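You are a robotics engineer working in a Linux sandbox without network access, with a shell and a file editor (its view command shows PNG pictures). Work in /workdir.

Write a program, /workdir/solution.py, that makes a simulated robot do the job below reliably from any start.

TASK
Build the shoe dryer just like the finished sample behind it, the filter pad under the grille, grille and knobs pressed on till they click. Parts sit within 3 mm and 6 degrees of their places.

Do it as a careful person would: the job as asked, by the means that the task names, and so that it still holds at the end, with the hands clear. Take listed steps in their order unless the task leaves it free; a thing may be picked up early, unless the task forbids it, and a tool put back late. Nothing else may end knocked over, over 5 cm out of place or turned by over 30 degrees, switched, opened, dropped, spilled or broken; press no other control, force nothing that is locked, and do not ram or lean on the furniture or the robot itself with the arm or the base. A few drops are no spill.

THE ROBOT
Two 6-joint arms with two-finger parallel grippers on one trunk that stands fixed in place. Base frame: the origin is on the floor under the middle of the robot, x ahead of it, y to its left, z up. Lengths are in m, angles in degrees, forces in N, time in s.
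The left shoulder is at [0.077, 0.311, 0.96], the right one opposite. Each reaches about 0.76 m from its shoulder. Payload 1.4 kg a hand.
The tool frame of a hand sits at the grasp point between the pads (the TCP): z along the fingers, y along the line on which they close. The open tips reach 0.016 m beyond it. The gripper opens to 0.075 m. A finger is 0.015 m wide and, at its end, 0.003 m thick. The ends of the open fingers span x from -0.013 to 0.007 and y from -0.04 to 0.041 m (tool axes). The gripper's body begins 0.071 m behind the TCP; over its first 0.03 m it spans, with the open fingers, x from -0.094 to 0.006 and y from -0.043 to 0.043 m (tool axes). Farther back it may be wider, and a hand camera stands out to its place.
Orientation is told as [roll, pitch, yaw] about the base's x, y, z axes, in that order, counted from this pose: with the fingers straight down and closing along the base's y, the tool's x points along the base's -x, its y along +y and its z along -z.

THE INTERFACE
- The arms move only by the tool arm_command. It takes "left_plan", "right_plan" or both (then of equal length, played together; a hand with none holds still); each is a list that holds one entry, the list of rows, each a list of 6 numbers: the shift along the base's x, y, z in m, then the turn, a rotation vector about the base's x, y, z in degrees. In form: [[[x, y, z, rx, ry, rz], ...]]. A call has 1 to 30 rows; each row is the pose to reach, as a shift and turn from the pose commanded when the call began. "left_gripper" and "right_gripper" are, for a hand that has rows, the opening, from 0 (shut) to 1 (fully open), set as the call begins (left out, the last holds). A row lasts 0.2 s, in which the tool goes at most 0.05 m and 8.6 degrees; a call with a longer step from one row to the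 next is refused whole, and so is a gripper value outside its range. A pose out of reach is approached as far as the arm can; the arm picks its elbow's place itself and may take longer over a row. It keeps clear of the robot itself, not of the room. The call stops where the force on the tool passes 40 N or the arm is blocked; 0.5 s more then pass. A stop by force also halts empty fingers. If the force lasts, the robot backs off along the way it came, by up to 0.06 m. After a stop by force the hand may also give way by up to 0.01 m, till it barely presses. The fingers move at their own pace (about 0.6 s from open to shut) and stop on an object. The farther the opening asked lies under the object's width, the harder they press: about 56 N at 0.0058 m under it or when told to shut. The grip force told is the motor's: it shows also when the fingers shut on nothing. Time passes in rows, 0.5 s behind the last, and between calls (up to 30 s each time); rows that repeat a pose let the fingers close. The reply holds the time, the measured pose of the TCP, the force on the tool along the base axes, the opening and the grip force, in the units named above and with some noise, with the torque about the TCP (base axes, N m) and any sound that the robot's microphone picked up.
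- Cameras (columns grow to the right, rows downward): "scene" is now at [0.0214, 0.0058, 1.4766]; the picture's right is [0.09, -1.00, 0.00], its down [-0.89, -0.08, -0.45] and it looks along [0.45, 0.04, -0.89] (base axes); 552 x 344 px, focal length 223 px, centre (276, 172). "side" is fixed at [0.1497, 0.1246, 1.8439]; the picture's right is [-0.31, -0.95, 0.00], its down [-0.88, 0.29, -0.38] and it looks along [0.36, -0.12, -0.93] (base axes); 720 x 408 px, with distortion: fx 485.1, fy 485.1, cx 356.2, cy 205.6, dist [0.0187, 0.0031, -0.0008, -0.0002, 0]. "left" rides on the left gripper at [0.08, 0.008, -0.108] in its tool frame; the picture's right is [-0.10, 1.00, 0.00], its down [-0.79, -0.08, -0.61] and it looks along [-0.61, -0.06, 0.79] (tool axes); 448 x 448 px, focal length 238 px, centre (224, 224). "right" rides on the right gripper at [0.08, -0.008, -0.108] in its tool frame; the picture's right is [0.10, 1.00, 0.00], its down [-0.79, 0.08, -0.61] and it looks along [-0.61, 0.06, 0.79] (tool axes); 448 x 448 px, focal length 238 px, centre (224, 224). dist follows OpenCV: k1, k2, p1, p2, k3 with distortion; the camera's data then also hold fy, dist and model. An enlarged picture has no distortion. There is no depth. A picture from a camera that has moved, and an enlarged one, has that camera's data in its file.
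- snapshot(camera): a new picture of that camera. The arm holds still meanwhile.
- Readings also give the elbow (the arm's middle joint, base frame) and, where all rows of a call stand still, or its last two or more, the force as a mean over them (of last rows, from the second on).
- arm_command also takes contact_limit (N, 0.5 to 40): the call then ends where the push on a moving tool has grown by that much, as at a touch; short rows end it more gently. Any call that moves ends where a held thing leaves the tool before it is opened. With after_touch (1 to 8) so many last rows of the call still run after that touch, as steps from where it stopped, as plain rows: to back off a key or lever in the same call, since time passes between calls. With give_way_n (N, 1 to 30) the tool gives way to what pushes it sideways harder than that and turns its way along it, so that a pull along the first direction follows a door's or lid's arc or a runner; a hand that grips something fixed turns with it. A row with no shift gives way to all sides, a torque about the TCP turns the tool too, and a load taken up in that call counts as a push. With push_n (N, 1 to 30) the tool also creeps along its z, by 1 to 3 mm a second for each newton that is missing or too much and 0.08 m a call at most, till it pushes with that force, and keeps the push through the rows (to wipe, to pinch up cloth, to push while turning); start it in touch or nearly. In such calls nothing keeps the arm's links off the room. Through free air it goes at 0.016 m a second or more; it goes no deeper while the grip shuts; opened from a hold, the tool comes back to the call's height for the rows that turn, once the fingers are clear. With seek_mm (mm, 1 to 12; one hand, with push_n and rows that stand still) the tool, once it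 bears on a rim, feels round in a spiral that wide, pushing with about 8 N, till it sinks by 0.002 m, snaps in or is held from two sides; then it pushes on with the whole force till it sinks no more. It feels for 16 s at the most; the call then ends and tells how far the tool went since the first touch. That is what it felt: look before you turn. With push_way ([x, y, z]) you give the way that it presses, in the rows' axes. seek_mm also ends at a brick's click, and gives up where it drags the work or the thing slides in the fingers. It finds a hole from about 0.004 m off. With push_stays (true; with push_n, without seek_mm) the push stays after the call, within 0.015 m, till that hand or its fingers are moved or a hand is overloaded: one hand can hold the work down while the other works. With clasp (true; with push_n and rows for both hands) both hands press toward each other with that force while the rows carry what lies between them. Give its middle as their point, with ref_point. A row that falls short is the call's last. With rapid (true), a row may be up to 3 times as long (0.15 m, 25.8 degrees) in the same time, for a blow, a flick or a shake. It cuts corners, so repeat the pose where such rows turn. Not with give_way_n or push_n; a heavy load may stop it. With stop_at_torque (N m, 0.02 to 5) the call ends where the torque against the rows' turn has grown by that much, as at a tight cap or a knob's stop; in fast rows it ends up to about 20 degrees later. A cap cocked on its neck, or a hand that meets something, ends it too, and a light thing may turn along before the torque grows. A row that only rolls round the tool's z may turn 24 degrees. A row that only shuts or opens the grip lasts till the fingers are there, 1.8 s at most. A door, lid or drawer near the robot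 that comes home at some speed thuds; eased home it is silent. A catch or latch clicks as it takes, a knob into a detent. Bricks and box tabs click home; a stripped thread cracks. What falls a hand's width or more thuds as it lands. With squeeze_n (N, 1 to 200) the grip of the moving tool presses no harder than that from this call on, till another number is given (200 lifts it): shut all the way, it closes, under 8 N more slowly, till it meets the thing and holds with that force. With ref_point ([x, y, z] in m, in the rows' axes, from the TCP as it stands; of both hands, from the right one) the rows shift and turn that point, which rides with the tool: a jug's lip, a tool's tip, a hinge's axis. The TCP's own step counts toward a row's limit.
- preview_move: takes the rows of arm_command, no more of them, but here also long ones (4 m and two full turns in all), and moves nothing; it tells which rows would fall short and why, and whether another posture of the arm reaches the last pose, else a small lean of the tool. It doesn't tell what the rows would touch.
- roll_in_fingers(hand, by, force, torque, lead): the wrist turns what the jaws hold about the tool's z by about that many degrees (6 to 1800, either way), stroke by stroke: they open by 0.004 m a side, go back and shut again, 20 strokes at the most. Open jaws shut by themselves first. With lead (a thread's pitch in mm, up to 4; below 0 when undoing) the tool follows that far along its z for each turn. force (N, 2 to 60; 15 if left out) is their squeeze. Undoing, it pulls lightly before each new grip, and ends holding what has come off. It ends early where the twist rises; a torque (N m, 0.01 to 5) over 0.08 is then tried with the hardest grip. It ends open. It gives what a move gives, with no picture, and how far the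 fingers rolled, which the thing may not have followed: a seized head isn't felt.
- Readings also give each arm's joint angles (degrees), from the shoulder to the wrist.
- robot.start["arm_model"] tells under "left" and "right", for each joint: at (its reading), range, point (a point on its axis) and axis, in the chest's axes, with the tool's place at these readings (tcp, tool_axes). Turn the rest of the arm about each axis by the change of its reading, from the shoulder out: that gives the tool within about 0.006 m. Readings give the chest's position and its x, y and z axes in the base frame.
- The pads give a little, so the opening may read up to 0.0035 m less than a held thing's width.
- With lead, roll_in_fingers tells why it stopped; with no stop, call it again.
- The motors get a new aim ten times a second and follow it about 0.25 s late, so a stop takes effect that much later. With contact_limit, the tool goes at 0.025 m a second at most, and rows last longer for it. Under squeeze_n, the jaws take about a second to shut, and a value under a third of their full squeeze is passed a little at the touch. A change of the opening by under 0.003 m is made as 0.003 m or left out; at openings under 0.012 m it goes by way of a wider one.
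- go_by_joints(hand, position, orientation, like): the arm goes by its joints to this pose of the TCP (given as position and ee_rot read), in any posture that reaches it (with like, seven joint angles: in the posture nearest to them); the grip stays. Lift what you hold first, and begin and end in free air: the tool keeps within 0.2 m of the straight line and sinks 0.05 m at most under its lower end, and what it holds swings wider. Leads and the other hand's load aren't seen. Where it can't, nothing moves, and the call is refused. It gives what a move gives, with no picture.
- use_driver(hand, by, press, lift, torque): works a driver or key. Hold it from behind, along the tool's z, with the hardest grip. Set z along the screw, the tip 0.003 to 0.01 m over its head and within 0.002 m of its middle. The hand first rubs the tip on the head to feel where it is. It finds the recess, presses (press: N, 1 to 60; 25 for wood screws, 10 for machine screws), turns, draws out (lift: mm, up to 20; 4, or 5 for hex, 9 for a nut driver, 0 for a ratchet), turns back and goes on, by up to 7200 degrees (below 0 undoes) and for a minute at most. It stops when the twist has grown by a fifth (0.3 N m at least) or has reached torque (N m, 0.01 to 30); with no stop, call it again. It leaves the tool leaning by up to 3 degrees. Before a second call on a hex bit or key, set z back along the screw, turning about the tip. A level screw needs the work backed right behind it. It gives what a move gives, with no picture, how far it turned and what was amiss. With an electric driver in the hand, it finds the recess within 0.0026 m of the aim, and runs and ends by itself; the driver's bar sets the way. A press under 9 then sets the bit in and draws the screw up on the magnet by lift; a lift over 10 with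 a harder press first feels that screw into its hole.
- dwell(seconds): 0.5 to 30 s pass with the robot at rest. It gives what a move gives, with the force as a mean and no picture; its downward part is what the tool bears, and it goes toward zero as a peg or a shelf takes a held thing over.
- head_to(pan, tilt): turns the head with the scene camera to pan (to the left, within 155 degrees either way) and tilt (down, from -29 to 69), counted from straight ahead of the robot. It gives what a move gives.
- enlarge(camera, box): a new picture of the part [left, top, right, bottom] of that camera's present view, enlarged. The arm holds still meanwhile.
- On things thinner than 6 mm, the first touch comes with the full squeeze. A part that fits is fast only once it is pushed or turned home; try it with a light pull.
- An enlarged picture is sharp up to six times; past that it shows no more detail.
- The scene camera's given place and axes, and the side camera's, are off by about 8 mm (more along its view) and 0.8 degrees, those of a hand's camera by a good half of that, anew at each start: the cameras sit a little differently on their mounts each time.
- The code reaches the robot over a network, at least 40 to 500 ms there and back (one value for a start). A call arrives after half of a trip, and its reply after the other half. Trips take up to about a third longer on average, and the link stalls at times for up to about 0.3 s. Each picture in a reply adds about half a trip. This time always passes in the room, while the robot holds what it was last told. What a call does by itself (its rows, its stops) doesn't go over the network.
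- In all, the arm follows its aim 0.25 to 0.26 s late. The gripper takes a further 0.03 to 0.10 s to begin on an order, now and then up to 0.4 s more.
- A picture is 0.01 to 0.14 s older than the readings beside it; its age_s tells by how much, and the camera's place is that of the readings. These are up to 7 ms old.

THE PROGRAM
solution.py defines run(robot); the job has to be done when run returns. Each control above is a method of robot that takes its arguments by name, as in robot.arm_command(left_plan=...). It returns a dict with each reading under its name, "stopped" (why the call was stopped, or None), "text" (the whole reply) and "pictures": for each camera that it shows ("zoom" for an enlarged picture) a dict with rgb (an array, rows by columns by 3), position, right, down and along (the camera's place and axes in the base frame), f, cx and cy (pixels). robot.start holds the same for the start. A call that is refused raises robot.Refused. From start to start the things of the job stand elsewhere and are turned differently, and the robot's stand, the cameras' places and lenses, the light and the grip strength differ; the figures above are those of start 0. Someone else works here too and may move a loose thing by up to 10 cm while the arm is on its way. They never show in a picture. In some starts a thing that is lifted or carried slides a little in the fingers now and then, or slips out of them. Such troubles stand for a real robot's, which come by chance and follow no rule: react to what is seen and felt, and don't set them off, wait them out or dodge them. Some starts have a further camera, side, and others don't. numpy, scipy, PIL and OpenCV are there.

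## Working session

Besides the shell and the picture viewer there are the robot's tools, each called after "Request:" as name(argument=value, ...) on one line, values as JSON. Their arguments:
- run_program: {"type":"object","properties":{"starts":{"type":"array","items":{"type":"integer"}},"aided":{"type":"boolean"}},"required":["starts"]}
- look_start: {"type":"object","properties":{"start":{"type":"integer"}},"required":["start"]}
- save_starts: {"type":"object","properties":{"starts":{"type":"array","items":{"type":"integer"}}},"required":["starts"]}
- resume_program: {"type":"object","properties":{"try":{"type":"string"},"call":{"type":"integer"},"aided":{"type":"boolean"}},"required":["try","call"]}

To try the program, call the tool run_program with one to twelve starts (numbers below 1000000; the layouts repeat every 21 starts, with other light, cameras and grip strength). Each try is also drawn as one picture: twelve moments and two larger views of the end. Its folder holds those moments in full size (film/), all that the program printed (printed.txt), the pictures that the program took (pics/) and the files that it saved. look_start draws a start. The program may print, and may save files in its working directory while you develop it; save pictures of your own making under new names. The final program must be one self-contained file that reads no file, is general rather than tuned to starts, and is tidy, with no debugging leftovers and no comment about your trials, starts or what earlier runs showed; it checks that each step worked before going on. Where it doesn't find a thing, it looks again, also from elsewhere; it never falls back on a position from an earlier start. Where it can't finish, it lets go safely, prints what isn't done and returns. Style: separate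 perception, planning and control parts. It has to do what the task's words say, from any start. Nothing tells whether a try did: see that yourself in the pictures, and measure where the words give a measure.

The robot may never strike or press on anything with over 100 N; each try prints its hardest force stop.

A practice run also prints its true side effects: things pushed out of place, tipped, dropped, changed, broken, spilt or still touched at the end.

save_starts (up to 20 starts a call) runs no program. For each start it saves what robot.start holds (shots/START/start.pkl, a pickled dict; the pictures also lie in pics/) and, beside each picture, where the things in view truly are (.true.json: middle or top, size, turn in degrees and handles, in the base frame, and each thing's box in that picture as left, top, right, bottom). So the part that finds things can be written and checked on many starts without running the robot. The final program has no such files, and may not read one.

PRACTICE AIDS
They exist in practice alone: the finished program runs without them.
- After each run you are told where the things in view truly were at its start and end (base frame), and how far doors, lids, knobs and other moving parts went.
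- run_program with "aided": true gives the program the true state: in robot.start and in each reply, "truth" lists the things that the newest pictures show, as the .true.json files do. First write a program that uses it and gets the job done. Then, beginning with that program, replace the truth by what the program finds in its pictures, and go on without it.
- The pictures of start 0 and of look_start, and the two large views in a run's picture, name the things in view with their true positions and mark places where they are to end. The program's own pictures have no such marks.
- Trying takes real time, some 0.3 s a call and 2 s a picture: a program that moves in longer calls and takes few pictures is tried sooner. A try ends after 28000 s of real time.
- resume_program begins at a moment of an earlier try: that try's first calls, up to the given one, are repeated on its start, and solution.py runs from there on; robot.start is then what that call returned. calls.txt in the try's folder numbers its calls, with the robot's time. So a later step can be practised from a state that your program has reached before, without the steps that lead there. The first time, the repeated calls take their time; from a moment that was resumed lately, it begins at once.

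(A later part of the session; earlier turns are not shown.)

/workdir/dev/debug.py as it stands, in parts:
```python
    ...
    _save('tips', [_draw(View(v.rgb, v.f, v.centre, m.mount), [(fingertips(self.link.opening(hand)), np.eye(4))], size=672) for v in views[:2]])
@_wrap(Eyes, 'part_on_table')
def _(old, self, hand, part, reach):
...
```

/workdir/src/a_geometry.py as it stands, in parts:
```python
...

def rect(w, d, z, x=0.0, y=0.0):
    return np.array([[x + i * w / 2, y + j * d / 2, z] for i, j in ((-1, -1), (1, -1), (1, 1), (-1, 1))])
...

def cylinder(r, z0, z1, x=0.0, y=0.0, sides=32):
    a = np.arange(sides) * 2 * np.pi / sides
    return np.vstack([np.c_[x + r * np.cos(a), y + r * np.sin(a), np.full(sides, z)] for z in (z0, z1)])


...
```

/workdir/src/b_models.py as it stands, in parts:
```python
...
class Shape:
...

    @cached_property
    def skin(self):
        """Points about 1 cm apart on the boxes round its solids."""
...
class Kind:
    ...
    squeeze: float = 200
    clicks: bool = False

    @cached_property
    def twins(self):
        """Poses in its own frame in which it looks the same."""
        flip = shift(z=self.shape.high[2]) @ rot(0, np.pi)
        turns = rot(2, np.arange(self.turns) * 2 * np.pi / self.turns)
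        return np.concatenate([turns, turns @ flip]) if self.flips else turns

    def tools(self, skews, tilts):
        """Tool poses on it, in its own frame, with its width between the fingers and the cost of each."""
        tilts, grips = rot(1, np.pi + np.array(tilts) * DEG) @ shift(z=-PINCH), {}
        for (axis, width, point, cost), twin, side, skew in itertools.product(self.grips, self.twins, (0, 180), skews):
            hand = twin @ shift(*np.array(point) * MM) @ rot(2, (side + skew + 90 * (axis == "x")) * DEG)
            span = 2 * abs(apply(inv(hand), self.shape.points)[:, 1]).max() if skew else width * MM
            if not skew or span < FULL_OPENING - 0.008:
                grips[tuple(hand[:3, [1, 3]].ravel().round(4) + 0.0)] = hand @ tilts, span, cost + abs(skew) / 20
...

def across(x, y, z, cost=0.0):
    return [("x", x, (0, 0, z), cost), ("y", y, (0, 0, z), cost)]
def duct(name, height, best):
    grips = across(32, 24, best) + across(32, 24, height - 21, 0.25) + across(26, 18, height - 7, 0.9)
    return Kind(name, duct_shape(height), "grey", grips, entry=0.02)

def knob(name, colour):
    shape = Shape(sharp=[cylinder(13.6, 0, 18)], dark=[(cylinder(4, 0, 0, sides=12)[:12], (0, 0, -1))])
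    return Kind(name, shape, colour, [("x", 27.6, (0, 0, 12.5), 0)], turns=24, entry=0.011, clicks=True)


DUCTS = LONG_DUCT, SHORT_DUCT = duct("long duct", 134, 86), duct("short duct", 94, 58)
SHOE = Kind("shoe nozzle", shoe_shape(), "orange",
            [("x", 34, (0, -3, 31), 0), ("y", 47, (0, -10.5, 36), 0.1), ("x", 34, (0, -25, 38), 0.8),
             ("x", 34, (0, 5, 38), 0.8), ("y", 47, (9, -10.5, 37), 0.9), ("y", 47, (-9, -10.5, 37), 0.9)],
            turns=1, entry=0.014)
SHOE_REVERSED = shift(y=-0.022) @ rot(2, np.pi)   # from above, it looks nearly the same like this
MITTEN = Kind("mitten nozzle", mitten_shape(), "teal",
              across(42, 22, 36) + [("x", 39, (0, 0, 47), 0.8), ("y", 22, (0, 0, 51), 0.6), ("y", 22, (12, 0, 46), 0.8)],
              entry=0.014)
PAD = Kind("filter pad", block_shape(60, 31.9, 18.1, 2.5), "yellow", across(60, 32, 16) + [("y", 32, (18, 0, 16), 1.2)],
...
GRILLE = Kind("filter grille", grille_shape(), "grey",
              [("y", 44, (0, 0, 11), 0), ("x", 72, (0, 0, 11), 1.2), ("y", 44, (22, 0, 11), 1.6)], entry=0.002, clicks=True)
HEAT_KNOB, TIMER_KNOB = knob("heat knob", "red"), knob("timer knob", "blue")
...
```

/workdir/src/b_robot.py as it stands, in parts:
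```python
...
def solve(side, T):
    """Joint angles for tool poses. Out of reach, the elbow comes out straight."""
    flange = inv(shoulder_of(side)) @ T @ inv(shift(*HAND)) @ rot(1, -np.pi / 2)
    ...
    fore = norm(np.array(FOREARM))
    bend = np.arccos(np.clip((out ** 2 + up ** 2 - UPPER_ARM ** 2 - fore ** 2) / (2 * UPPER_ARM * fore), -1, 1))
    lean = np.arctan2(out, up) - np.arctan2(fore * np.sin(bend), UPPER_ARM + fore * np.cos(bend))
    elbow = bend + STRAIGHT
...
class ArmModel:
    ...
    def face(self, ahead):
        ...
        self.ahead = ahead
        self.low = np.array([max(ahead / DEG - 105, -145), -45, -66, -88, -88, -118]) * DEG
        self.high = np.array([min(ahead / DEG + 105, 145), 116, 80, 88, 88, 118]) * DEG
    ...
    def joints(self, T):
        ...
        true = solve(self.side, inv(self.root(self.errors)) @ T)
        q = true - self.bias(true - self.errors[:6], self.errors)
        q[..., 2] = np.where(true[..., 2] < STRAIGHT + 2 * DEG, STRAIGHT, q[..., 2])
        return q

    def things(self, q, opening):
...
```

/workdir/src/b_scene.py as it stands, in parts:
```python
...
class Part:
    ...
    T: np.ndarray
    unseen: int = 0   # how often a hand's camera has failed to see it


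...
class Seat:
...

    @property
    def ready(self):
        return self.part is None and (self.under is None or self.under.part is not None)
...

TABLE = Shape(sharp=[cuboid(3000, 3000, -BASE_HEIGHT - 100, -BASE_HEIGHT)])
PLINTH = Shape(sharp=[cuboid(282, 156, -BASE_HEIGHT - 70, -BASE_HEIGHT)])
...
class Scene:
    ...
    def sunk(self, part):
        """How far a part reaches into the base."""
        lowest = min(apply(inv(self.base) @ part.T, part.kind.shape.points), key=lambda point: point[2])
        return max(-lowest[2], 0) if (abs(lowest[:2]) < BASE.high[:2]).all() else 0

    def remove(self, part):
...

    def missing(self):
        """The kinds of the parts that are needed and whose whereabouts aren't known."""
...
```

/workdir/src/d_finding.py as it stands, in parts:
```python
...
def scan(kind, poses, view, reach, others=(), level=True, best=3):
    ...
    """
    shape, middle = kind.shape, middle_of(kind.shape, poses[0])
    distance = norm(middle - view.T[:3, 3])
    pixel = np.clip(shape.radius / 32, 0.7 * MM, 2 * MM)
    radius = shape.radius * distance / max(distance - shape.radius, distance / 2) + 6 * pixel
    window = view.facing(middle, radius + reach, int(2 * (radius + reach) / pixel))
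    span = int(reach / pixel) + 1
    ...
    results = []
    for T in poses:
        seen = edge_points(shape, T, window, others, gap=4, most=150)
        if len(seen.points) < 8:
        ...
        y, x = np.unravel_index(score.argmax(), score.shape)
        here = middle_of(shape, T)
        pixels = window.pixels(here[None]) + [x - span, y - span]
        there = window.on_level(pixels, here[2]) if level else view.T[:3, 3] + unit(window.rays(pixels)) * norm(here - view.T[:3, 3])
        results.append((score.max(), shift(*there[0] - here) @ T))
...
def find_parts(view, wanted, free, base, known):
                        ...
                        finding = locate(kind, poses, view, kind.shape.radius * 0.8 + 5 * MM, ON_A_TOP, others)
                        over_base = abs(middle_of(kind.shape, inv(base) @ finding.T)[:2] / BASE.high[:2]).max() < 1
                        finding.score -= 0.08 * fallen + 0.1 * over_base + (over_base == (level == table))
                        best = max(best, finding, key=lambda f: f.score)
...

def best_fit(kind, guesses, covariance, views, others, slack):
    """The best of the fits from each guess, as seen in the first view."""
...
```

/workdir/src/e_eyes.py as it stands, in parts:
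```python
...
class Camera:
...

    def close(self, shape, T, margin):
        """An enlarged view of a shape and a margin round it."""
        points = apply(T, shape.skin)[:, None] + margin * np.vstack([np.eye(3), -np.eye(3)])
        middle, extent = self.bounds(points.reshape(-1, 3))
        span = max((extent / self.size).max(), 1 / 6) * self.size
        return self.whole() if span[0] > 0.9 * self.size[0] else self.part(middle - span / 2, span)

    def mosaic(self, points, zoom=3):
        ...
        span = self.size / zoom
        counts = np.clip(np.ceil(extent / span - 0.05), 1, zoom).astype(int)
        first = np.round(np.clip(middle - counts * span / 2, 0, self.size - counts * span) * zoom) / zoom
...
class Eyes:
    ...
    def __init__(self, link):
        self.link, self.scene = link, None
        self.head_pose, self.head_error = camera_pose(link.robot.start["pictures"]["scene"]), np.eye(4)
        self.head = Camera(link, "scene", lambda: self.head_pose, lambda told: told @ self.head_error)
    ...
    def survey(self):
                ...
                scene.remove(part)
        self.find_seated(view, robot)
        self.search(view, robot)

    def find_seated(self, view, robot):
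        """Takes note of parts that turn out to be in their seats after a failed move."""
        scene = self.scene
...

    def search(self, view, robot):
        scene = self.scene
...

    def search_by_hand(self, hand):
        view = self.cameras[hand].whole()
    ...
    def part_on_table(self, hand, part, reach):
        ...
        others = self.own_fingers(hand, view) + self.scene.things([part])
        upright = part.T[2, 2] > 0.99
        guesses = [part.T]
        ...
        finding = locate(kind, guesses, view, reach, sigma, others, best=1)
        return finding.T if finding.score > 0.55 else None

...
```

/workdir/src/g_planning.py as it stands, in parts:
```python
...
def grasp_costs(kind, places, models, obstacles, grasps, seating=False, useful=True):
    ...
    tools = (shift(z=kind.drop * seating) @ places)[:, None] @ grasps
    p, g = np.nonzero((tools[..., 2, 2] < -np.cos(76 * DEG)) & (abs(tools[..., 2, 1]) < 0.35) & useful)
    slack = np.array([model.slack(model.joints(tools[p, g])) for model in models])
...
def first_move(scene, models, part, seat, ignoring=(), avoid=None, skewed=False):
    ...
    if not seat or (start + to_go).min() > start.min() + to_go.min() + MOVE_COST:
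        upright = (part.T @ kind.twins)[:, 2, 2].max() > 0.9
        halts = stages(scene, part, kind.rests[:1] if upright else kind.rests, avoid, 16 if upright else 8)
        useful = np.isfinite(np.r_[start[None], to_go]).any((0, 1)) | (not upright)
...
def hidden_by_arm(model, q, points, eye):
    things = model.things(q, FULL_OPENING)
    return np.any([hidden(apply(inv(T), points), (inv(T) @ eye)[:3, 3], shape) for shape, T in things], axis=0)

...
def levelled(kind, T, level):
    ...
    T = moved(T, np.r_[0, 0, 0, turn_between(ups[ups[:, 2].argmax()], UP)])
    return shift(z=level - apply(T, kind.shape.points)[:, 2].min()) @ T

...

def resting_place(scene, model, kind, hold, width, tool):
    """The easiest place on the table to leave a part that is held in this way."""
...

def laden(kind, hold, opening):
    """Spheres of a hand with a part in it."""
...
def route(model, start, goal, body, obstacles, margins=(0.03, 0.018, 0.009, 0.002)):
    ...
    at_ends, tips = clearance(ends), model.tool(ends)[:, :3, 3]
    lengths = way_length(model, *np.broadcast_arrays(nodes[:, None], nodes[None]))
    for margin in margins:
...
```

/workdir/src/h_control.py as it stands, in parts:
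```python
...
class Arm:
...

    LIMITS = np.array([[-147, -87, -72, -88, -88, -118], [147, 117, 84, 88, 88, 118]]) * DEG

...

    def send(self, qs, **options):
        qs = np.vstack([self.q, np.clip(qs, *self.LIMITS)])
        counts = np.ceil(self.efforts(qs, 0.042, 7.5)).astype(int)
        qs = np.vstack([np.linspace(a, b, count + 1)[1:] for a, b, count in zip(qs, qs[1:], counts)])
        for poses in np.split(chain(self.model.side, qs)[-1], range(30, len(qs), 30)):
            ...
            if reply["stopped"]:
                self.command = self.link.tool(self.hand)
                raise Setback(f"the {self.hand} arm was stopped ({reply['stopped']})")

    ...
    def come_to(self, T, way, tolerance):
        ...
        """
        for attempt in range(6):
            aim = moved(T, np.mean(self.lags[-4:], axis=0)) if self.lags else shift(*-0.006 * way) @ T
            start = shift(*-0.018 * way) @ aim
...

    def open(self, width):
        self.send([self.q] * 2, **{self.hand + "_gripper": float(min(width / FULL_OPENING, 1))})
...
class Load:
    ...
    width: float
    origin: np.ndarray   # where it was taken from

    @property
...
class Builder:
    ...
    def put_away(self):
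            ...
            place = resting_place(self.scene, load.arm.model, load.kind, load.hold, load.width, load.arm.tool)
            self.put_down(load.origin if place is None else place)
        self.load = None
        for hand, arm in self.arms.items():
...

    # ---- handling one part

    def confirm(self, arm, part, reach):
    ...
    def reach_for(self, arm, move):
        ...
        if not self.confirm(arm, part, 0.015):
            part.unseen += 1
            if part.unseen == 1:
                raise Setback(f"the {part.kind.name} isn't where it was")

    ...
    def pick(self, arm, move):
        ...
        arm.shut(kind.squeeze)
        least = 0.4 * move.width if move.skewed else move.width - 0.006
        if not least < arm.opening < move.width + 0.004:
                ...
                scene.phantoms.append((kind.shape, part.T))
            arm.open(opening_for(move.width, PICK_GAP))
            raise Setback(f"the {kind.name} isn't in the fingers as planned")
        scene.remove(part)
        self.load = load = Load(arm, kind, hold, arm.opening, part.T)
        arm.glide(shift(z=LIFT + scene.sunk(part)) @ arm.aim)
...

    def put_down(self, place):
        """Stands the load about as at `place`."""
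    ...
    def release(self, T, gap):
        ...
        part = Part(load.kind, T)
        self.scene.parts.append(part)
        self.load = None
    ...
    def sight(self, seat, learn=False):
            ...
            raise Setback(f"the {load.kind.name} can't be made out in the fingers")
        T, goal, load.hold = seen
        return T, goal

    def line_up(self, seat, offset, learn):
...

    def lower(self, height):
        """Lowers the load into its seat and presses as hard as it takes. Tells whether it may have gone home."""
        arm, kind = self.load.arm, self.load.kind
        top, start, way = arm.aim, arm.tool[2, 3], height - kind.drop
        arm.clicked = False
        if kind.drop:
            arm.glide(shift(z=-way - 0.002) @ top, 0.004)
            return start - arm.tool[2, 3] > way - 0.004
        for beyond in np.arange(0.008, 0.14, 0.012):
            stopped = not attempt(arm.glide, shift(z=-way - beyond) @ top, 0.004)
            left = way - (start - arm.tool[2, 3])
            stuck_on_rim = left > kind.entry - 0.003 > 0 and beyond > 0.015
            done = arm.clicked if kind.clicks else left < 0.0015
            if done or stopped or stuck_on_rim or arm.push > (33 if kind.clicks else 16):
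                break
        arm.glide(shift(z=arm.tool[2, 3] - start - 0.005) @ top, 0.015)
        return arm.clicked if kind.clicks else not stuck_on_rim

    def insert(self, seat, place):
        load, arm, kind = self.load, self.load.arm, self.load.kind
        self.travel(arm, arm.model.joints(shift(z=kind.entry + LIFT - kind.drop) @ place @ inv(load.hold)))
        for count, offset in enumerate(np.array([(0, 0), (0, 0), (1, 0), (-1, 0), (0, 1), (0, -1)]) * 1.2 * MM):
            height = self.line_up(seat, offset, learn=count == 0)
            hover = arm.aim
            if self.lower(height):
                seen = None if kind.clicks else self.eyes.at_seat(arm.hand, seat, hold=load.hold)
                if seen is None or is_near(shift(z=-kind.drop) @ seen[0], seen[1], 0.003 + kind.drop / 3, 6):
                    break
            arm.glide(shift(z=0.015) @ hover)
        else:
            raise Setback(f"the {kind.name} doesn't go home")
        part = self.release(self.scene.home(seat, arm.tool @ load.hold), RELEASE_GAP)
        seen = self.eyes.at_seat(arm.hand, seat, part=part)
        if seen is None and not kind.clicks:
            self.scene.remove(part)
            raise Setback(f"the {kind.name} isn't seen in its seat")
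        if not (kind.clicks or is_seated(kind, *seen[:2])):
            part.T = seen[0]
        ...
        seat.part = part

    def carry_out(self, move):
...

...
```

View /workdir/v/a.png

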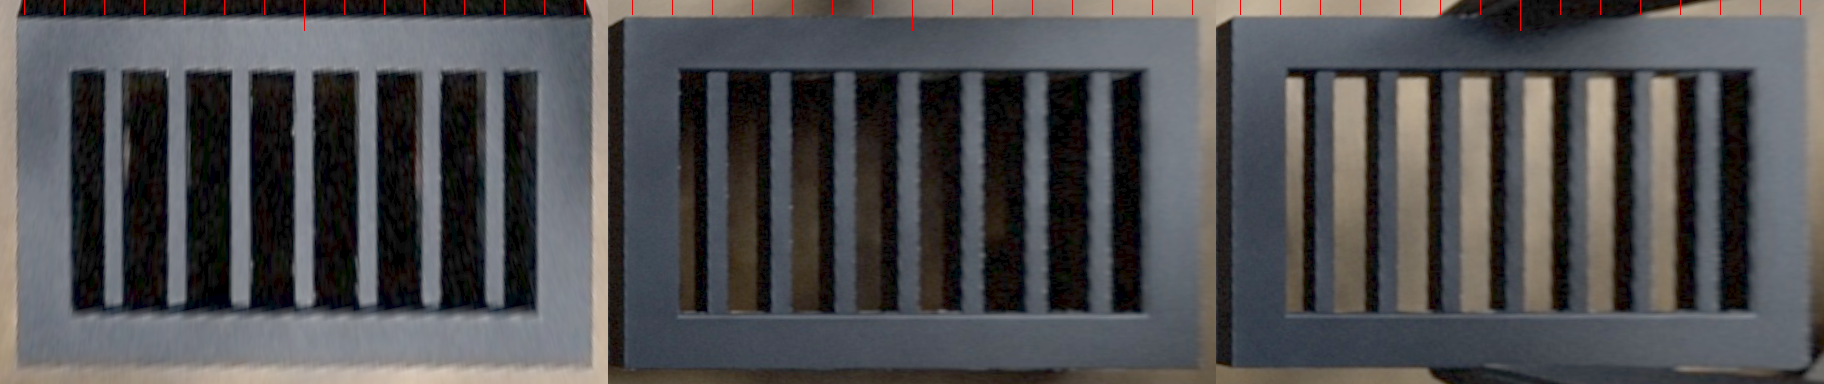

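```bash
cd /workdir/dev; cat > e1.py <<'EOF'
from ed import *
# ---- geometry / models
sub(G,'''def rect(w, d, z, x=0.0, y=0.0):''','''def directions(count):
    """Unit vectors that are spread evenly over the sphere."""
    z, around = np.linspace(1, -1, count), np.arange(count) * np.pi * (3 - np.sqrt(5))
    return np.c_[np.sqrt(1 - z ** 2) * np.cos(around), np.sqrt(1 - z ** 2) * np.sin(around), z]


def rect(w, d, z, x=0.0, y=0.0):''')
sub(G,'''def cylinder(r, z0, z1, x=0.0, y=0.0, sides=32):
    a = np.arange(sides) * 2 * np.pi / sides
    return np.vstack([np.c_[x + r * np.cos(a), y + r * np.sin(a), np.full(sides, z)] for z in (z0, z1)])
''','''def circle(r, z, x=0.0, y=0.0, sides=12):
    a = np.arange(sides) * 2 * np.pi / sides
    return np.c_[x + r * np.cos(a), y + r * np.sin(a), np.full(sides, z)]


def cylinder(r, z0, z1, x=0.0, y=0.0, sides=32):
    return np.vstack([circle(r, z, x, y, sides) for z in (z0, z1)])
''')
sub(M,'''    @cached_property
    def skin(self):''','''    def lowest(self, T):
        return apply(T, self.points)[..., 2].min(-1)

    @cached_property
    def skin(self):''')
sub(M,'''    clicks: bool = False

    @cached_property
    def twins(self):
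        """Poses in its own frame in which it looks the same."""
        flip = shift(z=self.shape.high[2]) @ rot(0, np.pi)
        turns = rot(2, np.arange(self.turns) * 2 * np.pi / self.turns)
        return np.concatenate([turns, turns @ flip]) if self.flips else turns
''','''    clicks: bool = False
    faces: tuple = ()      # what tells top (1) from bottom (-1): (side, light spots, dark spots, head start)

    @property
    def flip(self):
        return shift(z=self.shape.high[2]) @ rot(0, np.pi)

    @cached_property
    def twins(self):
        """Poses in its own frame in which it looks the same."""
        turns = rot(2, np.arange(self.turns) * 2 * np.pi / self.turns)
        return np.concatenate([turns, turns @ self.flip]) if self.flips else turns

    def is_upright(self, T):
        return (T @ self.twins)[:, 2, 2].max() > np.cos(10 * DEG)
''')
between(M,'''    @cached_property
    def rests(self):''','def across(','''    def stances(self, ups, apart):
        """Its poses on a level top, middle over the origin, with each direction up that isn't like an earlier one."""
        chosen, poses = np.empty((0, 3)), []
        for up in ups:
            if (self.twins[:, :3, :3] @ up @ chosen.T).max(initial=-1) < np.cos(apart * DEG):
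                chosen, T = np.vstack([chosen, up]), twist(np.r_[0, 0, 0, turn_between(up, UP)])
                poses.append(shift(*-(T[:2, :3] @ self.shape.middle), -self.shape.lowest(T)) @ T)
        return poses

    @cached_property
    def rests(self):
        """The ways in which it can lie on a level top, upright first."""
        hull, ups = ConvexHull(self.shape.points), [np.array(UP, float)]
        centre = np.mean([solid.mean(0) for solid in self.shape.solids], axis=0)
        depth = -(hull.equations @ np.r_[centre, 1])
        for k in np.argsort(depth):
            up = -hull.equations[k, :3]
            lowest_nearby = depth[hull.equations[:, :3] @ up < -0.97].min() > depth[k] - 1e-6
            if lowest_nearby and (hull.equations @ np.r_[centre - depth[k] * up, 1]).max() < 1e-5:
                ups.append(up)
        return self.stances(ups, 21)

    @cached_property
    def leans(self):
        """The ways in which it can lean on other things."""
        return self.stances(directions(400), 14)


''')
between(M,'def knob(name, colour):','DUCTS =','''def knob(name, colour):
    shape = Shape(sharp=[cylinder(13.6, 0, 18)], dark=[(circle(4, 0), (0, 0, -1))])
    grips = [("x", 27.6, (0, 0, 12.5), 0), ("x", 27.6, (0, 0, 5.5), 1)]
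    faces = (1, circle(8, 18), circle(8, 18), 0.25), (-1, circle(8, 0), circle(1.8, 0), 0)
    return Kind(name, shape, colour, grips, turns=24, entry=0.011, clicks=True, faces=faces)


def slats(side, z):
    """The grille's slats lie just under its top, and so deep inside when it is seen from below."""
    spots = np.array([(x, y, z) for x in range(-16, 17, 8) for y in range(-6, 7, 3)])
    return side, spots, np.vstack([spots + [2.6, 0, 0], spots - [2.6, 0, 0]]), 0


''')
sub(M,'''entry=0.002, clicks=True)''','''entry=0.002, clicks=True,
              faces=(slats(1, 11.2), slats(-1, 8.8)))''')
sub(M,'''across(26, 18, height - 7, 0.9)''','''across(32, 24, height - 7, 0.9)''')

sub(R,'''    """Joint angles for tool poses. Out of reach, the elbow comes out straight."""''','''    """Joint angles for tool poses. Out of reach, the arm points toward them, nearly stretched."""''')
sub(R,'''    bend = np.arccos(np.clip((out ** 2 + up ** 2 - UPPER_ARM ** 2 - fore ** 2) / (2 * UPPER_ARM * fore), -1, 1))
''','''    stretch = (out ** 2 + up ** 2 - UPPER_ARM ** 2 - fore ** 2) / (2 * UPPER_ARM * fore)
    bend = np.arccos(np.clip(stretch, -1, np.cos(5 * DEG)))
''')
sub(R,'''        q = true - self.bias(true - self.errors[:6], self.errors)
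        q[..., 2] = np.where(true[..., 2] < STRAIGHT + 2 * DEG, STRAIGHT, q[..., 2])
        return q
''','''        return true - self.bias(true - self.errors[:6], self.errors)
''')
sub(R,'''-145), -45, -66,''','''-145), -45, -64,''')
sub(S,'''    unseen: int = 0   # how often a hand's camera has failed to see it
''','''    doubtful: bool = False   # it has to be looked at closely before it is planned with
    unseen: int = 0          # how often a hand's camera has failed to see it
''')

# ---- finding
sub(D,'''    shape, middle = kind.shape, middle_of(kind.shape, poses[0])
    distance = norm(middle - view.T[:3, 3])
    pixel = np.clip(shape.radius / 32, 0.7 * MM, 2 * MM)
    radius = shape.radius * distance / max(distance - shape.radius, distance / 2) + 6 * pixel
''','''    shape, eye = kind.shape, view.T[:3, 3]
    middles = np.array([middle_of(shape, T) for T in poses])
    middle = middles.mean(0)
    distance, pixel = norm(middle - eye), np.clip(shape.radius / 32, 0.7 * MM, 2 * MM)
    radius = shape.radius * distance / max(distance - shape.radius, distance / 2) + 6 * pixel
    radius += norm(np.cross(middles - middle, unit(middle - eye))).max()
''')
sub(D,'''    for T in poses:
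        seen = edge_points(shape, T, window''','''    for T, here in zip(poses, middles):
        seen = edge_points(shape, T, window''')
sub(D,'''        here = middle_of(shape, T)
''','')
sub(D,'''view.T[:3, 3] + unit(window.rays(pixels)) * norm(here - view.T[:3, 3])''','''eye + unit(window.rays(pixels)) * norm(here - eye)''')
sub(D,'''def best_fit(kind''','''def largest_patch(view, colour, free):
    """The middle of the largest patch of a colour within the mask `free`; None if there are only specks."""
    mask = grown(grown((likeness(view, colour) > 0.4).astype(np.uint8) & free, -1), 3)
    _, _, stats, middles = cv2.connectedComponentsWithStats(mask)
    areas = stats[1:, cv2.CC_STAT_AREA]
    return middles[1 + areas.argmax()] if areas.max(initial=0) > 150 else None


def right_way_up(kind, T, views):
    """T, or T turned over if the light and dark spots on the part's faces speak for that."""
    def brightness(view, spots, T):
        return np.log(lookup(view.image, view.pixels(spots * MM, T)[None]).sum(-1) + 15).mean()

    def evidence(T):
        return sum(brightness(view, light, T) - brightness(view, dark, T) + head_start
                   for view in views for side, light, dark, head_start in kind.faces
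                   if side * unit((inv(T) @ view.T)[:3, 3] - kind.shape.middle)[2] > 0.3)

    return max(T, T @ kind.flip, key=evidence)


def identify(kind, point, above, near, base, others):
    """However a part lies near a point: what the view from above suggests is put to the test in the near view."""
    shape, table = kind.shape, base[2, 3] - BASE_HEIGHT * MM
    pixel, reach = above.pixels(point[None])[0], 0.8 * shape.radius + 5 * MM

    def tested(T, sigma, levels, handicap):
        ray = middle_of(shape, T) - above.T[:3, 3]
        poses = [shift(*ray * (level - shape.lowest(T)) / ray[2]) @ T for level in levels]
        T = locate(kind, poses, near, 0.008, sigma, others, level=len(levels) == 1, best=1).T
        T = fit_shape(shape, T, own_axes(T, sigma), [near, above], others, kind.colour, reaches=(6, 4, 3)).T
        findings = [locate(kind, [T], view, 0.003, spread(1.5, 0.7), others, best=1) for view in (near, above)]
        low, high = sorted(finding.score for finding in findings)
        return Finding(kind, findings[0].T, 0.4 * low + 0.6 * high - handicap)

    found = []
    for level, rest in itertools.product((table, base[2, 3]), kind.rests):
        poses = resting_poses(kind, rest, pixel, level, above)
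        if level == table or is_over(base, middle_of(shape, poses[0]), 0.02):
            T = locate(kind, poses, above, reach, ON_A_TOP, others).T
            found.append(tested(T, ON_A_TOP, [level], 0.03 * (rest is not kind.rests[0])))
    if max(finding.score for finding in found) < 0.75:
        poses = np.concatenate([resting_poses(kind, lean, pixel, table + 0.02, above) for lean in kind.leans])
        for T in scan(kind, poses, above, reach, others, best=14):
            T = locate(kind, [T], above, 0.003, spread([12, 12, 20], 7), others, best=1).T
            found.append(tested(T, spread(5, 7), table + np.arange(0, 0.075, 0.007), 0.08))
    best = max(found, key=lambda finding: finding.score)
    return Finding(kind, right_way_up(kind, best.T, [near, above]), best.score)


def best_fit(kind''')
sub(D,'''                        over_base = abs(middle_of(kind.shape, inv(base) @ finding.T)[:2] / BASE.high[:2]).max() < 1
''','''                        over_base = is_over(base, middle_of(kind.shape, finding.T))
''')
sub(S,'''TABLE = Shape(''','''def is_over(base, point, margin=0.0):
    return (abs(apply(inv(base), point[None])[0, :2]) < BASE.high[:2] + margin).all()


TABLE = Shape(''')
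sub(S,'''        lowest = min(apply(inv(self.base) @ part.T, part.kind.shape.points), key=lambda point: point[2])
        return max(-lowest[2], 0) if (abs(lowest[:2]) < BASE.high[:2]).all() else 0
''','''        lowest = min(apply(part.T, part.kind.shape.points), key=lambda point: point[2])
        return max(self.base[2, 3] - lowest[2], 0) * is_over(self.base, lowest)
''')

# ---- eyes
sub(E,'''        self.link, self.scene = link, None
''','''        self.link, self.scene, self.first_view = link, None, None
''')
sub(E,'''        self.find_seated(view, robot)
        self.search(view, robot)
''','''        self.find_seated(view, robot)
        self.search(view, robot)
        self.search_changes(view, robot)
        self.first_view = self.first_view or view
''')
between(E,'    def search(self, view, robot):','    def search_by_hand','''    def unexplained(self, view, robot):
        """Mask of where the view shows the work area and nothing that is known to stand there."""
        scene = self.scene
        covered = silhouette(view, robot + scene.things()[1:] + scene.phantoms)
        area = level_mask(view, scene.base, *np.ptp(WORK_AREA, axis=0)[:2] / MM + [60, 100], -BASE_HEIGHT, y=45)
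        return area & ~grown(covered, 2)

    def search(self, view, robot):
        scene = self.scene
        for found in find_parts(view, scene.missing(), self.unexplained(view, robot), scene.base, robot + scene.things()):
            as_laid_out = self.first_view is None and found.kind.is_upright(found.T)
            scene.parts.append(Part(found.kind, found.T, doubtful=not as_laid_out))

    def search_changes(self, view, robot):
        """Suspects a missing part where its colour has turned up since the first survey."""
        scene, first = self.scene, self.first_view
        for kind in scene.missing() if first else ():
            onto = np.c_[np.eye(2), view.centre - first.centre]
            before = cv2.warpAffine(first.image, onto, view.size, dst=view.image.copy(), borderMode=cv2.BORDER_TRANSPARENT)
            pixel = largest_patch(view, kind.colour, self.unexplained(view, robot) & (norm(view.image - before) > 35))
            if pixel is not None:
                x, y, _ = view.on_level([pixel], scene.level + 0.02)[0]
                scene.parts.append(Part(kind, shift(x, y, scene.level) @ kind.rests[0], doubtful=True))

    def surroundings(self, camera, point, kind):
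        """An enlarged view of all that may belong to a part near a point."""
        return camera.close(BALL, shift(*point), 1.5 * kind.shape.radius + 0.02)

    def examine(self, hand, part, above):
        """Settles how a doubtful part lies, from the head's view `above` and the hand's present one."""
        scene, point = self.scene, middle_of(part.kind.shape, part.T)
        near = self.surroundings(self.cameras[hand], point, part.kind)
        finding = identify(part.kind, point, above, near, scene.base, scene.things([part]))
        if finding.score > 0.5:
            part.T, part.doubtful = finding.T, False
        else:
            scene.dismiss(part)

''')
sub(E,'''        return camera.close(BALL, shift(*point), 1.5 * kind.shape.radius + 0.02)''','''        return camera.around(point[None], 1.5 * kind.shape.radius + 0.02)''')
sub(E,'''    def close(self, shape, T, margin):
        """An enlarged view of a shape and a margin round it."""
        points = apply(T, shape.skin)[:, None] + margin * np.vstack([np.eye(3), -np.eye(3)])
        middle, extent = self.bounds(points.reshape(-1, 3))
''','''    def close(self, shape, T, margin):
        return self.around(apply(T, shape.skin), margin)

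    def around(self, points, margin):
        """An enlarged view of the points and a margin round them."""
        middle, extent = self.bounds((points[:, None] + margin * np.vstack([np.eye(3), -np.eye(3)])).reshape(-1, 3))
''')
between(E,'        upright = part.T[2, 2] > 0.99','        return finding.T if finding.score > 0.55','''        turns = (0, -12, 12) if reach > 0.01 else (0,)
        guesses = [moved(part.T, np.r_[0, 0, 0, 0, 0, turn * DEG]) for turn in turns]
        sigma = spread([2.5, 2.5, 1.2], [0.6, 0.6, 4]) if kind.is_upright(part.T) else spread([2.5, 2.5, 1.5], [2, 2, 4])
        finding = locate(kind, guesses[:1] if kind.turns > 2 else guesses, view, reach, sigma, others, best=1)
''')
sub(S,'''    def missing(self):''','''    def dismiss(self, part):
        """Takes note that there is no such part."""
        self.remove(part)
        self.phantoms.append((part.kind.shape, part.T))

    def missing(self):''')

# ---- planning
sub(P,'''(abs(tools[..., 2, 1]) < 0.35)''','''(abs(tools[..., 2, 1]) < 0.6)''')
sub(P,'''        upright = (part.T @ kind.twins)[:, 2, 2].max() > 0.9
''','''        upright = kind.is_upright(part.T)
''')
sub(P,'''    return shift(z=level - apply(T, kind.shape.points)[:, 2].min()) @ T''','''    return shift(z=level - kind.shape.lowest(T)) @ T''')
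between(P,'def resting_place(','def laden(','''def placing_costs(scene, model, kind, hold, width, places, seating=False):
    """How awkward each place is for a part that is held in this way."""
    grasp = (inv(hold)[None], np.array([width]), np.zeros(1))
    return grasp_costs(kind, places, [model], Obstacles.of(scene), grasp, seating).ravel()


def resting_place(scene, model, kind, hold, width, tool):
    """The easiest place on the table to leave a held part: at rest if possible, else just above it in any way."""
    tilts = TOOL_DOWN @ rot(1, np.arange(-40, 61, 20) * DEG) @ hold
    for stances in (kind.rests, kind.stances(tilts[:, 2, :3], 0)):
        for lift in (0, 0.006, 0.012):
            places = shift(z=lift) @ stages(scene, Part(kind, tool @ hold), stances, None, 16, every_turn=True)
            costs = placing_costs(scene, model, kind, hold, width, places)
            costs += norm(places[:, :3, 3] - tool[:3, 3]) + 2 * np.array([not kind.is_upright(T) for T in places])
            if np.isfinite(costs).any():
                return places[costs.argmin()]
    return None


def lookout(scene, models, point, eye, obstacles):
    """(arm's number, joint angles) for looking at a point, best first: unhindered, and across the eye's view."""
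    def merit(option):
        camera = models[option[0]].camera(option[1])[:3, 3]
        spots = point + 0.015 * directions(20)
        covered = [hidden(apply(inv(T), spots), apply(inv(T), camera[None])[0], shape) for shape, T in scene]
        across_view = norm(np.cross(unit(camera - point), unit(eye - point)))
        return min(across_view, 0.6) - 2 * np.any(covered, axis=0).mean() - 2 * norm(camera - point)

    options = [(k, q) for k, model in enumerate(models) for q in viewpoints(model, point, obstacles[k], 8)]
    return sorted(options, key=merit, reverse=True)


''')
sub(P,'def lookout(scene, models','def lookouts(things, models')
sub(P,'for shape, T in scene]','for shape, T in things]')
sub(P,'''    lengths = way_length(model''','''    if at_ends[1] < -0.002:
        return None
    lengths = way_length(model''')

# ---- control
between(H,'    LIMITS = np.array','    @property\n    def aim','''    LIMITS = np.array([[-147, -87, -80, -88, -88, -118], [147, 117, 84, 88, 88, 118]]) * DEG

    def __init__(self, link, hand, model):
        self.link, self.hand, self.model = link, hand, model
        self.clicked = False
        self.start_over()

    def start_over(self):
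        self.command, self.q = self.link.tool(self.hand), self.link.joints(self.hand)
        self.lags = []   # by how much the joints have stayed behind their commands hereabouts

''')
between(H,'    def send(self, qs','        counts =','''    def send(self, qs, **options):
        self.q, lag = qs[-1], np.mean(self.lags[-4:], axis=0) if self.lags else 0
        qs = np.vstack([solve(self.model.side, self.command), np.clip(np.add(qs, lag), *self.LIMITS)])
''')
sub(H,'''                self.command = self.link.tool(self.hand)
                raise Setback(f"the {self.hand} arm was stopped''','''                self.start_over()
                raise Setback(f"the {self.hand} arm was stopped''')
between(H,'        for attempt in range(6):\n            aim =','    def open(self','''        goal = self.model.tool(self.model.joints(T))
        for count in range(6):
            aim = goal if self.lags else shift(*-0.006 * way) @ goal
            start = shift(*-0.018 * way) @ aim
            self.send(np.vstack([self.line(self.aim, start, 0.01), self.line(start, aim, 0.005)]))
            if not is_near(self.link.tool(self.hand), self.command, 0.04, 12):
                raise Setback(f"the {self.hand} arm doesn't follow its command")
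            self.lags.append(solve(self.model.side, self.command) - self.link.joints(self.hand))
            if (abs(difference(self.tool, goal)[:3]) < np.multiply(tolerance, 1 + max(count - 2, 0) / 3)).all():
                return

''')
sub(H,'''    origin: np.ndarray   # where it was taken from
''','''    planned: np.ndarray  # the hold that it was meant to have
    tumbled: bool        # it didn't stand upright
''')
sub(H,'''            self.put_down(load.origin if place is None else place)
''','''            if place is None:
                raise Setback(f"there is no room to put the {load.kind.name} down")
            self.put_down(place)
''')
sub(H,'''    # ---- handling one part
''','''    def inspect(self, part):
        """Looks at a doubtful part with the head and with a hand."""
        eyes, point = self.eyes, middle_of(part.kind.shape, part.T)
        above = eyes.surroundings(eyes.head, point, part.kind)
        options = lookouts(self.scene.things([part]), [arm.model for arm in self.working], point, above.T[:3, 3],
                           [self.obstacles(arm) for arm in self.working])
        if options:
            number, q = options[(part.unseen + len(self.scene.phantoms)) % min(len(options), 3)]
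            self.travel(self.working[number], q)
            eyes.examine(self.working[number].hand, part, above)

    # ---- handling one part
''')
sub(H,'''            part.unseen += 1
            if part.unseen == 1:
''','''            part.unseen, part.doubtful = part.unseen + 1, True
            if part.unseen < 3:
''')
between(H,'        least = 0.4 * move.width','            arm.open(opening_for(move.width, PICK_GAP))\n            raise','''        if not (0.4 if move.skewed else 0.7) * move.width - 0.002 < arm.opening < move.width + 0.004:
            part.doubtful = True
''')
sub(H,'''        self.load = load = Load(arm, kind, hold, arm.opening, part.T)''','''        self.load = Load(arm, kind, hold, arm.opening, inv(move.grasp), not kind.is_upright(part.T))''')
between(H,'    def put_down(self, place):','        self.scene.parts.append(part)','''    def has_room(self, place, seating=False):
        """Tells whether the load can be brought to a place, even if it has shifted in the fingers."""
        load = self.load
        costs = placing_costs(self.scene, load.arm.model, load.kind, load.hold, load.width, place[None], seating)
        return is_near(inv(load.hold), inv(load.planned), 0.005, 6) or np.isfinite(costs[0])

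    def need_room(self, place, seating=False):
        if not self.has_room(place, seating):
            raise Setback(f"the {self.load.kind.name} has shifted too far in the fingers")

    def put_down(self, place):
        """Stands the load about as at `place`."""
        load, arm, kind = self.load, self.load.arm, self.load.kind
        level = kind.shape.lowest(place)
        self.travel(arm, arm.model.joints(shift(z=LIFT) @ place @ inv(load.hold)))
        self.check_hold()
        as_held = arm.tool @ load.hold
        T = levelled(kind, as_held, level)
        if not (is_near(T, as_held, np.inf, 30) and self.has_room(T)):
            T = shift(z=level - kind.shape.lowest(as_held)) @ as_held
        arm.come_to(shift(z=0.003) @ T @ inv(load.hold), -np.array(UP), [0.004, 0.004, 0.009])
        arm.glide(shift(z=T[2, 3] - (arm.tool @ load.hold)[2, 3] - 0.006) @ arm.aim, 0.004)
        self.release(levelled(kind, arm.tool @ load.hold, self.scene.level), PICK_GAP).doubtful = load.tumbled

    def release(self, T, gap):
        load, arm = self.load, self.load.arm
        part = Part(load.kind, T)
''')
sub(H,'''        T, goal, load.hold = seen
''','''        T, goal, load.hold = seen
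        self.need_room(goal, seating=True)
''')
between(H,'    def lower(self, height):','        part = self.release(self.scene.home','''    def lower(self, height):
        """Lowers the load into its seat and presses as hard as it takes. Tells whether it went home."""
        arm, kind = self.load.arm, self.load.kind
        top, start, way = arm.aim, arm.tool[2, 3], height - kind.drop
        arm.clicked = False
        if kind.drop:
            arm.glide(shift(z=-way - 0.002) @ top, 0.004)
            return start - arm.tool[2, 3] > way - 0.004
        on_rim = max(kind.entry - (0.003 if kind.clicks else 0.007), 0.005)
        for beyond in np.arange(0.008, 0.14 if kind.clicks else 0.06, 0.012):
            stopped = not attempt(arm.glide, shift(z=-way - beyond) @ top, 0.004)
            left = way - (start - arm.tool[2, 3])
            done = arm.clicked if kind.clicks else left < 0.0015
            if done or stopped or (left > on_rim and beyond > 0.015) or arm.push > (33 if kind.clicks else 16):
                break
        arm.glide(shift(z=arm.tool[2, 3] - start - 0.005) @ top, 0.015)
        return arm.clicked if kind.clicks else left < 0.0035

    def is_in(self, seat):
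        """Looks whether a load that is to fall the rest of its way has entered its seat."""
        load = self.load
        seen = self.eyes.at_seat(load.arm.hand, seat, hold=load.hold)
        return seen is None or is_near(shift(z=-load.kind.drop) @ seen[0], seen[1], 0.003 + load.kind.drop / 3, 6)

    def insert(self, seat, place):
        load, arm, kind = self.load, self.load.arm, self.load.kind
        self.need_room(place, seating=True)
        self.travel(arm, arm.model.joints(shift(z=kind.entry + LIFT - kind.drop) @ place @ inv(load.hold)))

        # Where it catches on the rim, the likeliest error is one of depth in the hand's view.
        x, y = unit(arm.model.camera(arm.q)[:2, 2]) * 1.4 * MM
        for count, offset in enumerate([(0, 0), (x, y), (-x, -y), (0, 0), (-y, x), (y, -x)]):
            height = self.line_up(seat, offset, learn=count == 0)
            hover = arm.aim
            if self.lower(height) and (not kind.drop or self.is_in(seat)):
                break
            arm.glide(shift(z=0.015) @ hover)
        else:
            raise Setback(f"the {kind.name} doesn't go home")
''')
sub(H,'''            part.T = seen[0]
''','''            part.T, part.doubtful = seen[0], True
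''')
sub(H,'''            self.put_down(levelled(move.part.kind, move.place @ move.grasp @ self.load.hold, self.scene.level))
''','''            place = levelled(move.part.kind, move.place @ move.grasp @ self.load.hold, self.scene.level)
            self.need_room(place)
            self.put_down(place)
''')
sub(H,'''            if not scene.open_seats or not self.working or idle == 2:
                return
''','''            if not scene.open_seats or not self.working or idle == 4:
                return
            for part in [part for part in scene.loose if part.doubtful]:
                self.park(not attempt(self.inspect, part))
''')
sub(H,'''            idle = 0 if move else idle + 1
''','''            idle = 0 if move else idle + 1
            if idle == 3:
                scene.phantoms.clear()
''')
sub(H,'''            if not move or len(scene.missing()) > missing:''','''            if len(scene.missing()) > (missing if move else 0):''')
sub(DBG,'''@_wrap(Eyes, 'part_on_table')''','''@_wrap(None, 'identify')
def _(old, kind, point, above, near, base, others):
    t = _time.time(); f = old(kind, point, above, near, base, others)
    _p(f'   identify {kind.name} {f.score:.2f}', 'at', middle_of(kind.shape, f.T) * 1000, 'tilt', round(np.degrees(np.arccos(np.clip(f.T[2, 2], -1, 1)))), _true(kind, f.T), f'{_time.time() - t:.0f}s')
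    _rec('ident', kind, (point, base, f.T), [near, above], others); _save('ident', [_draw(v, [(kind.shape, f.T)], others, f'{f.score:.2f}') for v in (near, above)]); return f
@_wrap(Eyes, 'search_changes')
def _(old, self, view, robot):
    n = len(self.scene.parts); old(self, view, robot)
    for p in self.scene.parts[n:]: _p('suspect', p.kind.name, p.T[:3, 3] * 1000, _true(p.kind, p.T))
DROPS = 0
@_wrap(Arm, 'follow')
def _(old, self, path, pace):
    b = _S['b']; rng = _S.setdefault('rng', np.random.default_rng(int(abs(b.link.robot.start['left_position'][0]) * 1e5)))
    if DROPS and b.load and b.load.arm is self and b.load.held and rng.random() < DROPS and _S.setdefault('drops', []).count(b.load.kind) < 1:
        _S['drops'].append(b.load.kind); full = np.vstack([self.q, path]); s = rng.random() * (len(full) - 1); k = int(s)
        old(self, np.vstack([full[1:k + 1], full[k] + (s - k) * (full[k + 1] - full[k])]), pace)
        _p('DROP', b.load.kind.name, (self.tool @ b.load.hold)[:3, 3] * 1000); self.open(b.load.width + .02); self.shut(200); return
    return old(self, path, pace)
@_wrap(Eyes, 'part_on_table')''')
EOF
python3 e1.py; cd ..; dev/build.sh; cat > dev/t25.py <<'EOF'
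from t16 import *
rng=np.random.default_rng(0)
sc,M=scene_of(int(sys.argv[1])); sc.parts=sc.parts[::3]
for k in [KINDS[n] for n in sys.argv[2:]] or KINDS.values():
    if not k.grips or k is TIMER_KNOB: continue
    seat=next(s for s in sc.seats if s.kind is k); out=[]
    for rest in k.rests:
        o=''
        for n in range(4):
            p=Part(k,np.eye(4)); H=stages(sc,p,[np.eye(4)],None,16); spot=H[rng.integers(len(H))][:3,3]
            p.T=shift(*spot)@rot(2,rng.uniform(0,6.3))@rest; sc.parts.append(p); c=0
            while c<7:
                m=first_move(sc,M,p,seat)
                if not m.part: m=first_move(sc,M,p,None); o+='?' if m.part else ''
                if not m.part: c='X'; break
                c+=1; p.T=m.place
                if m.seat: break
            o+=str(c); sc.parts.remove(p)
        out.append(f'{rest[2,:3].round(1)} {o}')
    print(k.name,len(k.leans),' | '.join(out),flush=True)
EOF
cd dev; time (python3 t25.py 5 "long duct" "shoe nozzle" "filter pad" "heat knob" > /tmp/o1 & python3 t25.py 5 "short duct" "mitten nozzle" "cedar block" "filter grille" > /tmp/o2; wait); cat /tmp/o1 /tmp/o2
```

```text
2510 solution.py
Still running in the background as job /tmp/bash_jobs.1000/610934d5c32e (pid 4845).
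```

```bash
cat /tmp/o1 /tmp/o2; cat /tmp/bash_jobs.1000/610934d5c32e/rc /tmp/bash_jobs.1000/610934d5c32e/stderr; ps aux | grep t25 | head
```

```text
long duct 75 [0. 0. 1.] 1111 | [0. 1. 0.] 1111 | [1. 0. 0.] 1212 | [ 0.  0. -1.] 2322
short duct 75 [0. 0. 1.] 1111 | [0. 1. 0.] 2122 | [1. 0. 0.] 1122 | [ 0.  0. -1.] 2322
mitten nozzle 75 [0. 0. 1.] 1211 | [ 0.   1.  -0.1] 2212 | [-1.   0.   0.1] 2322 | [ 0.  0. -1.] 3332
agent     4887  0.0  0.0   4320  2608 ?        S    15:21   0:00 grep t25cat: /tmp/bash_jobs.1000/610934d5c32e/rc: No such file or directory
```

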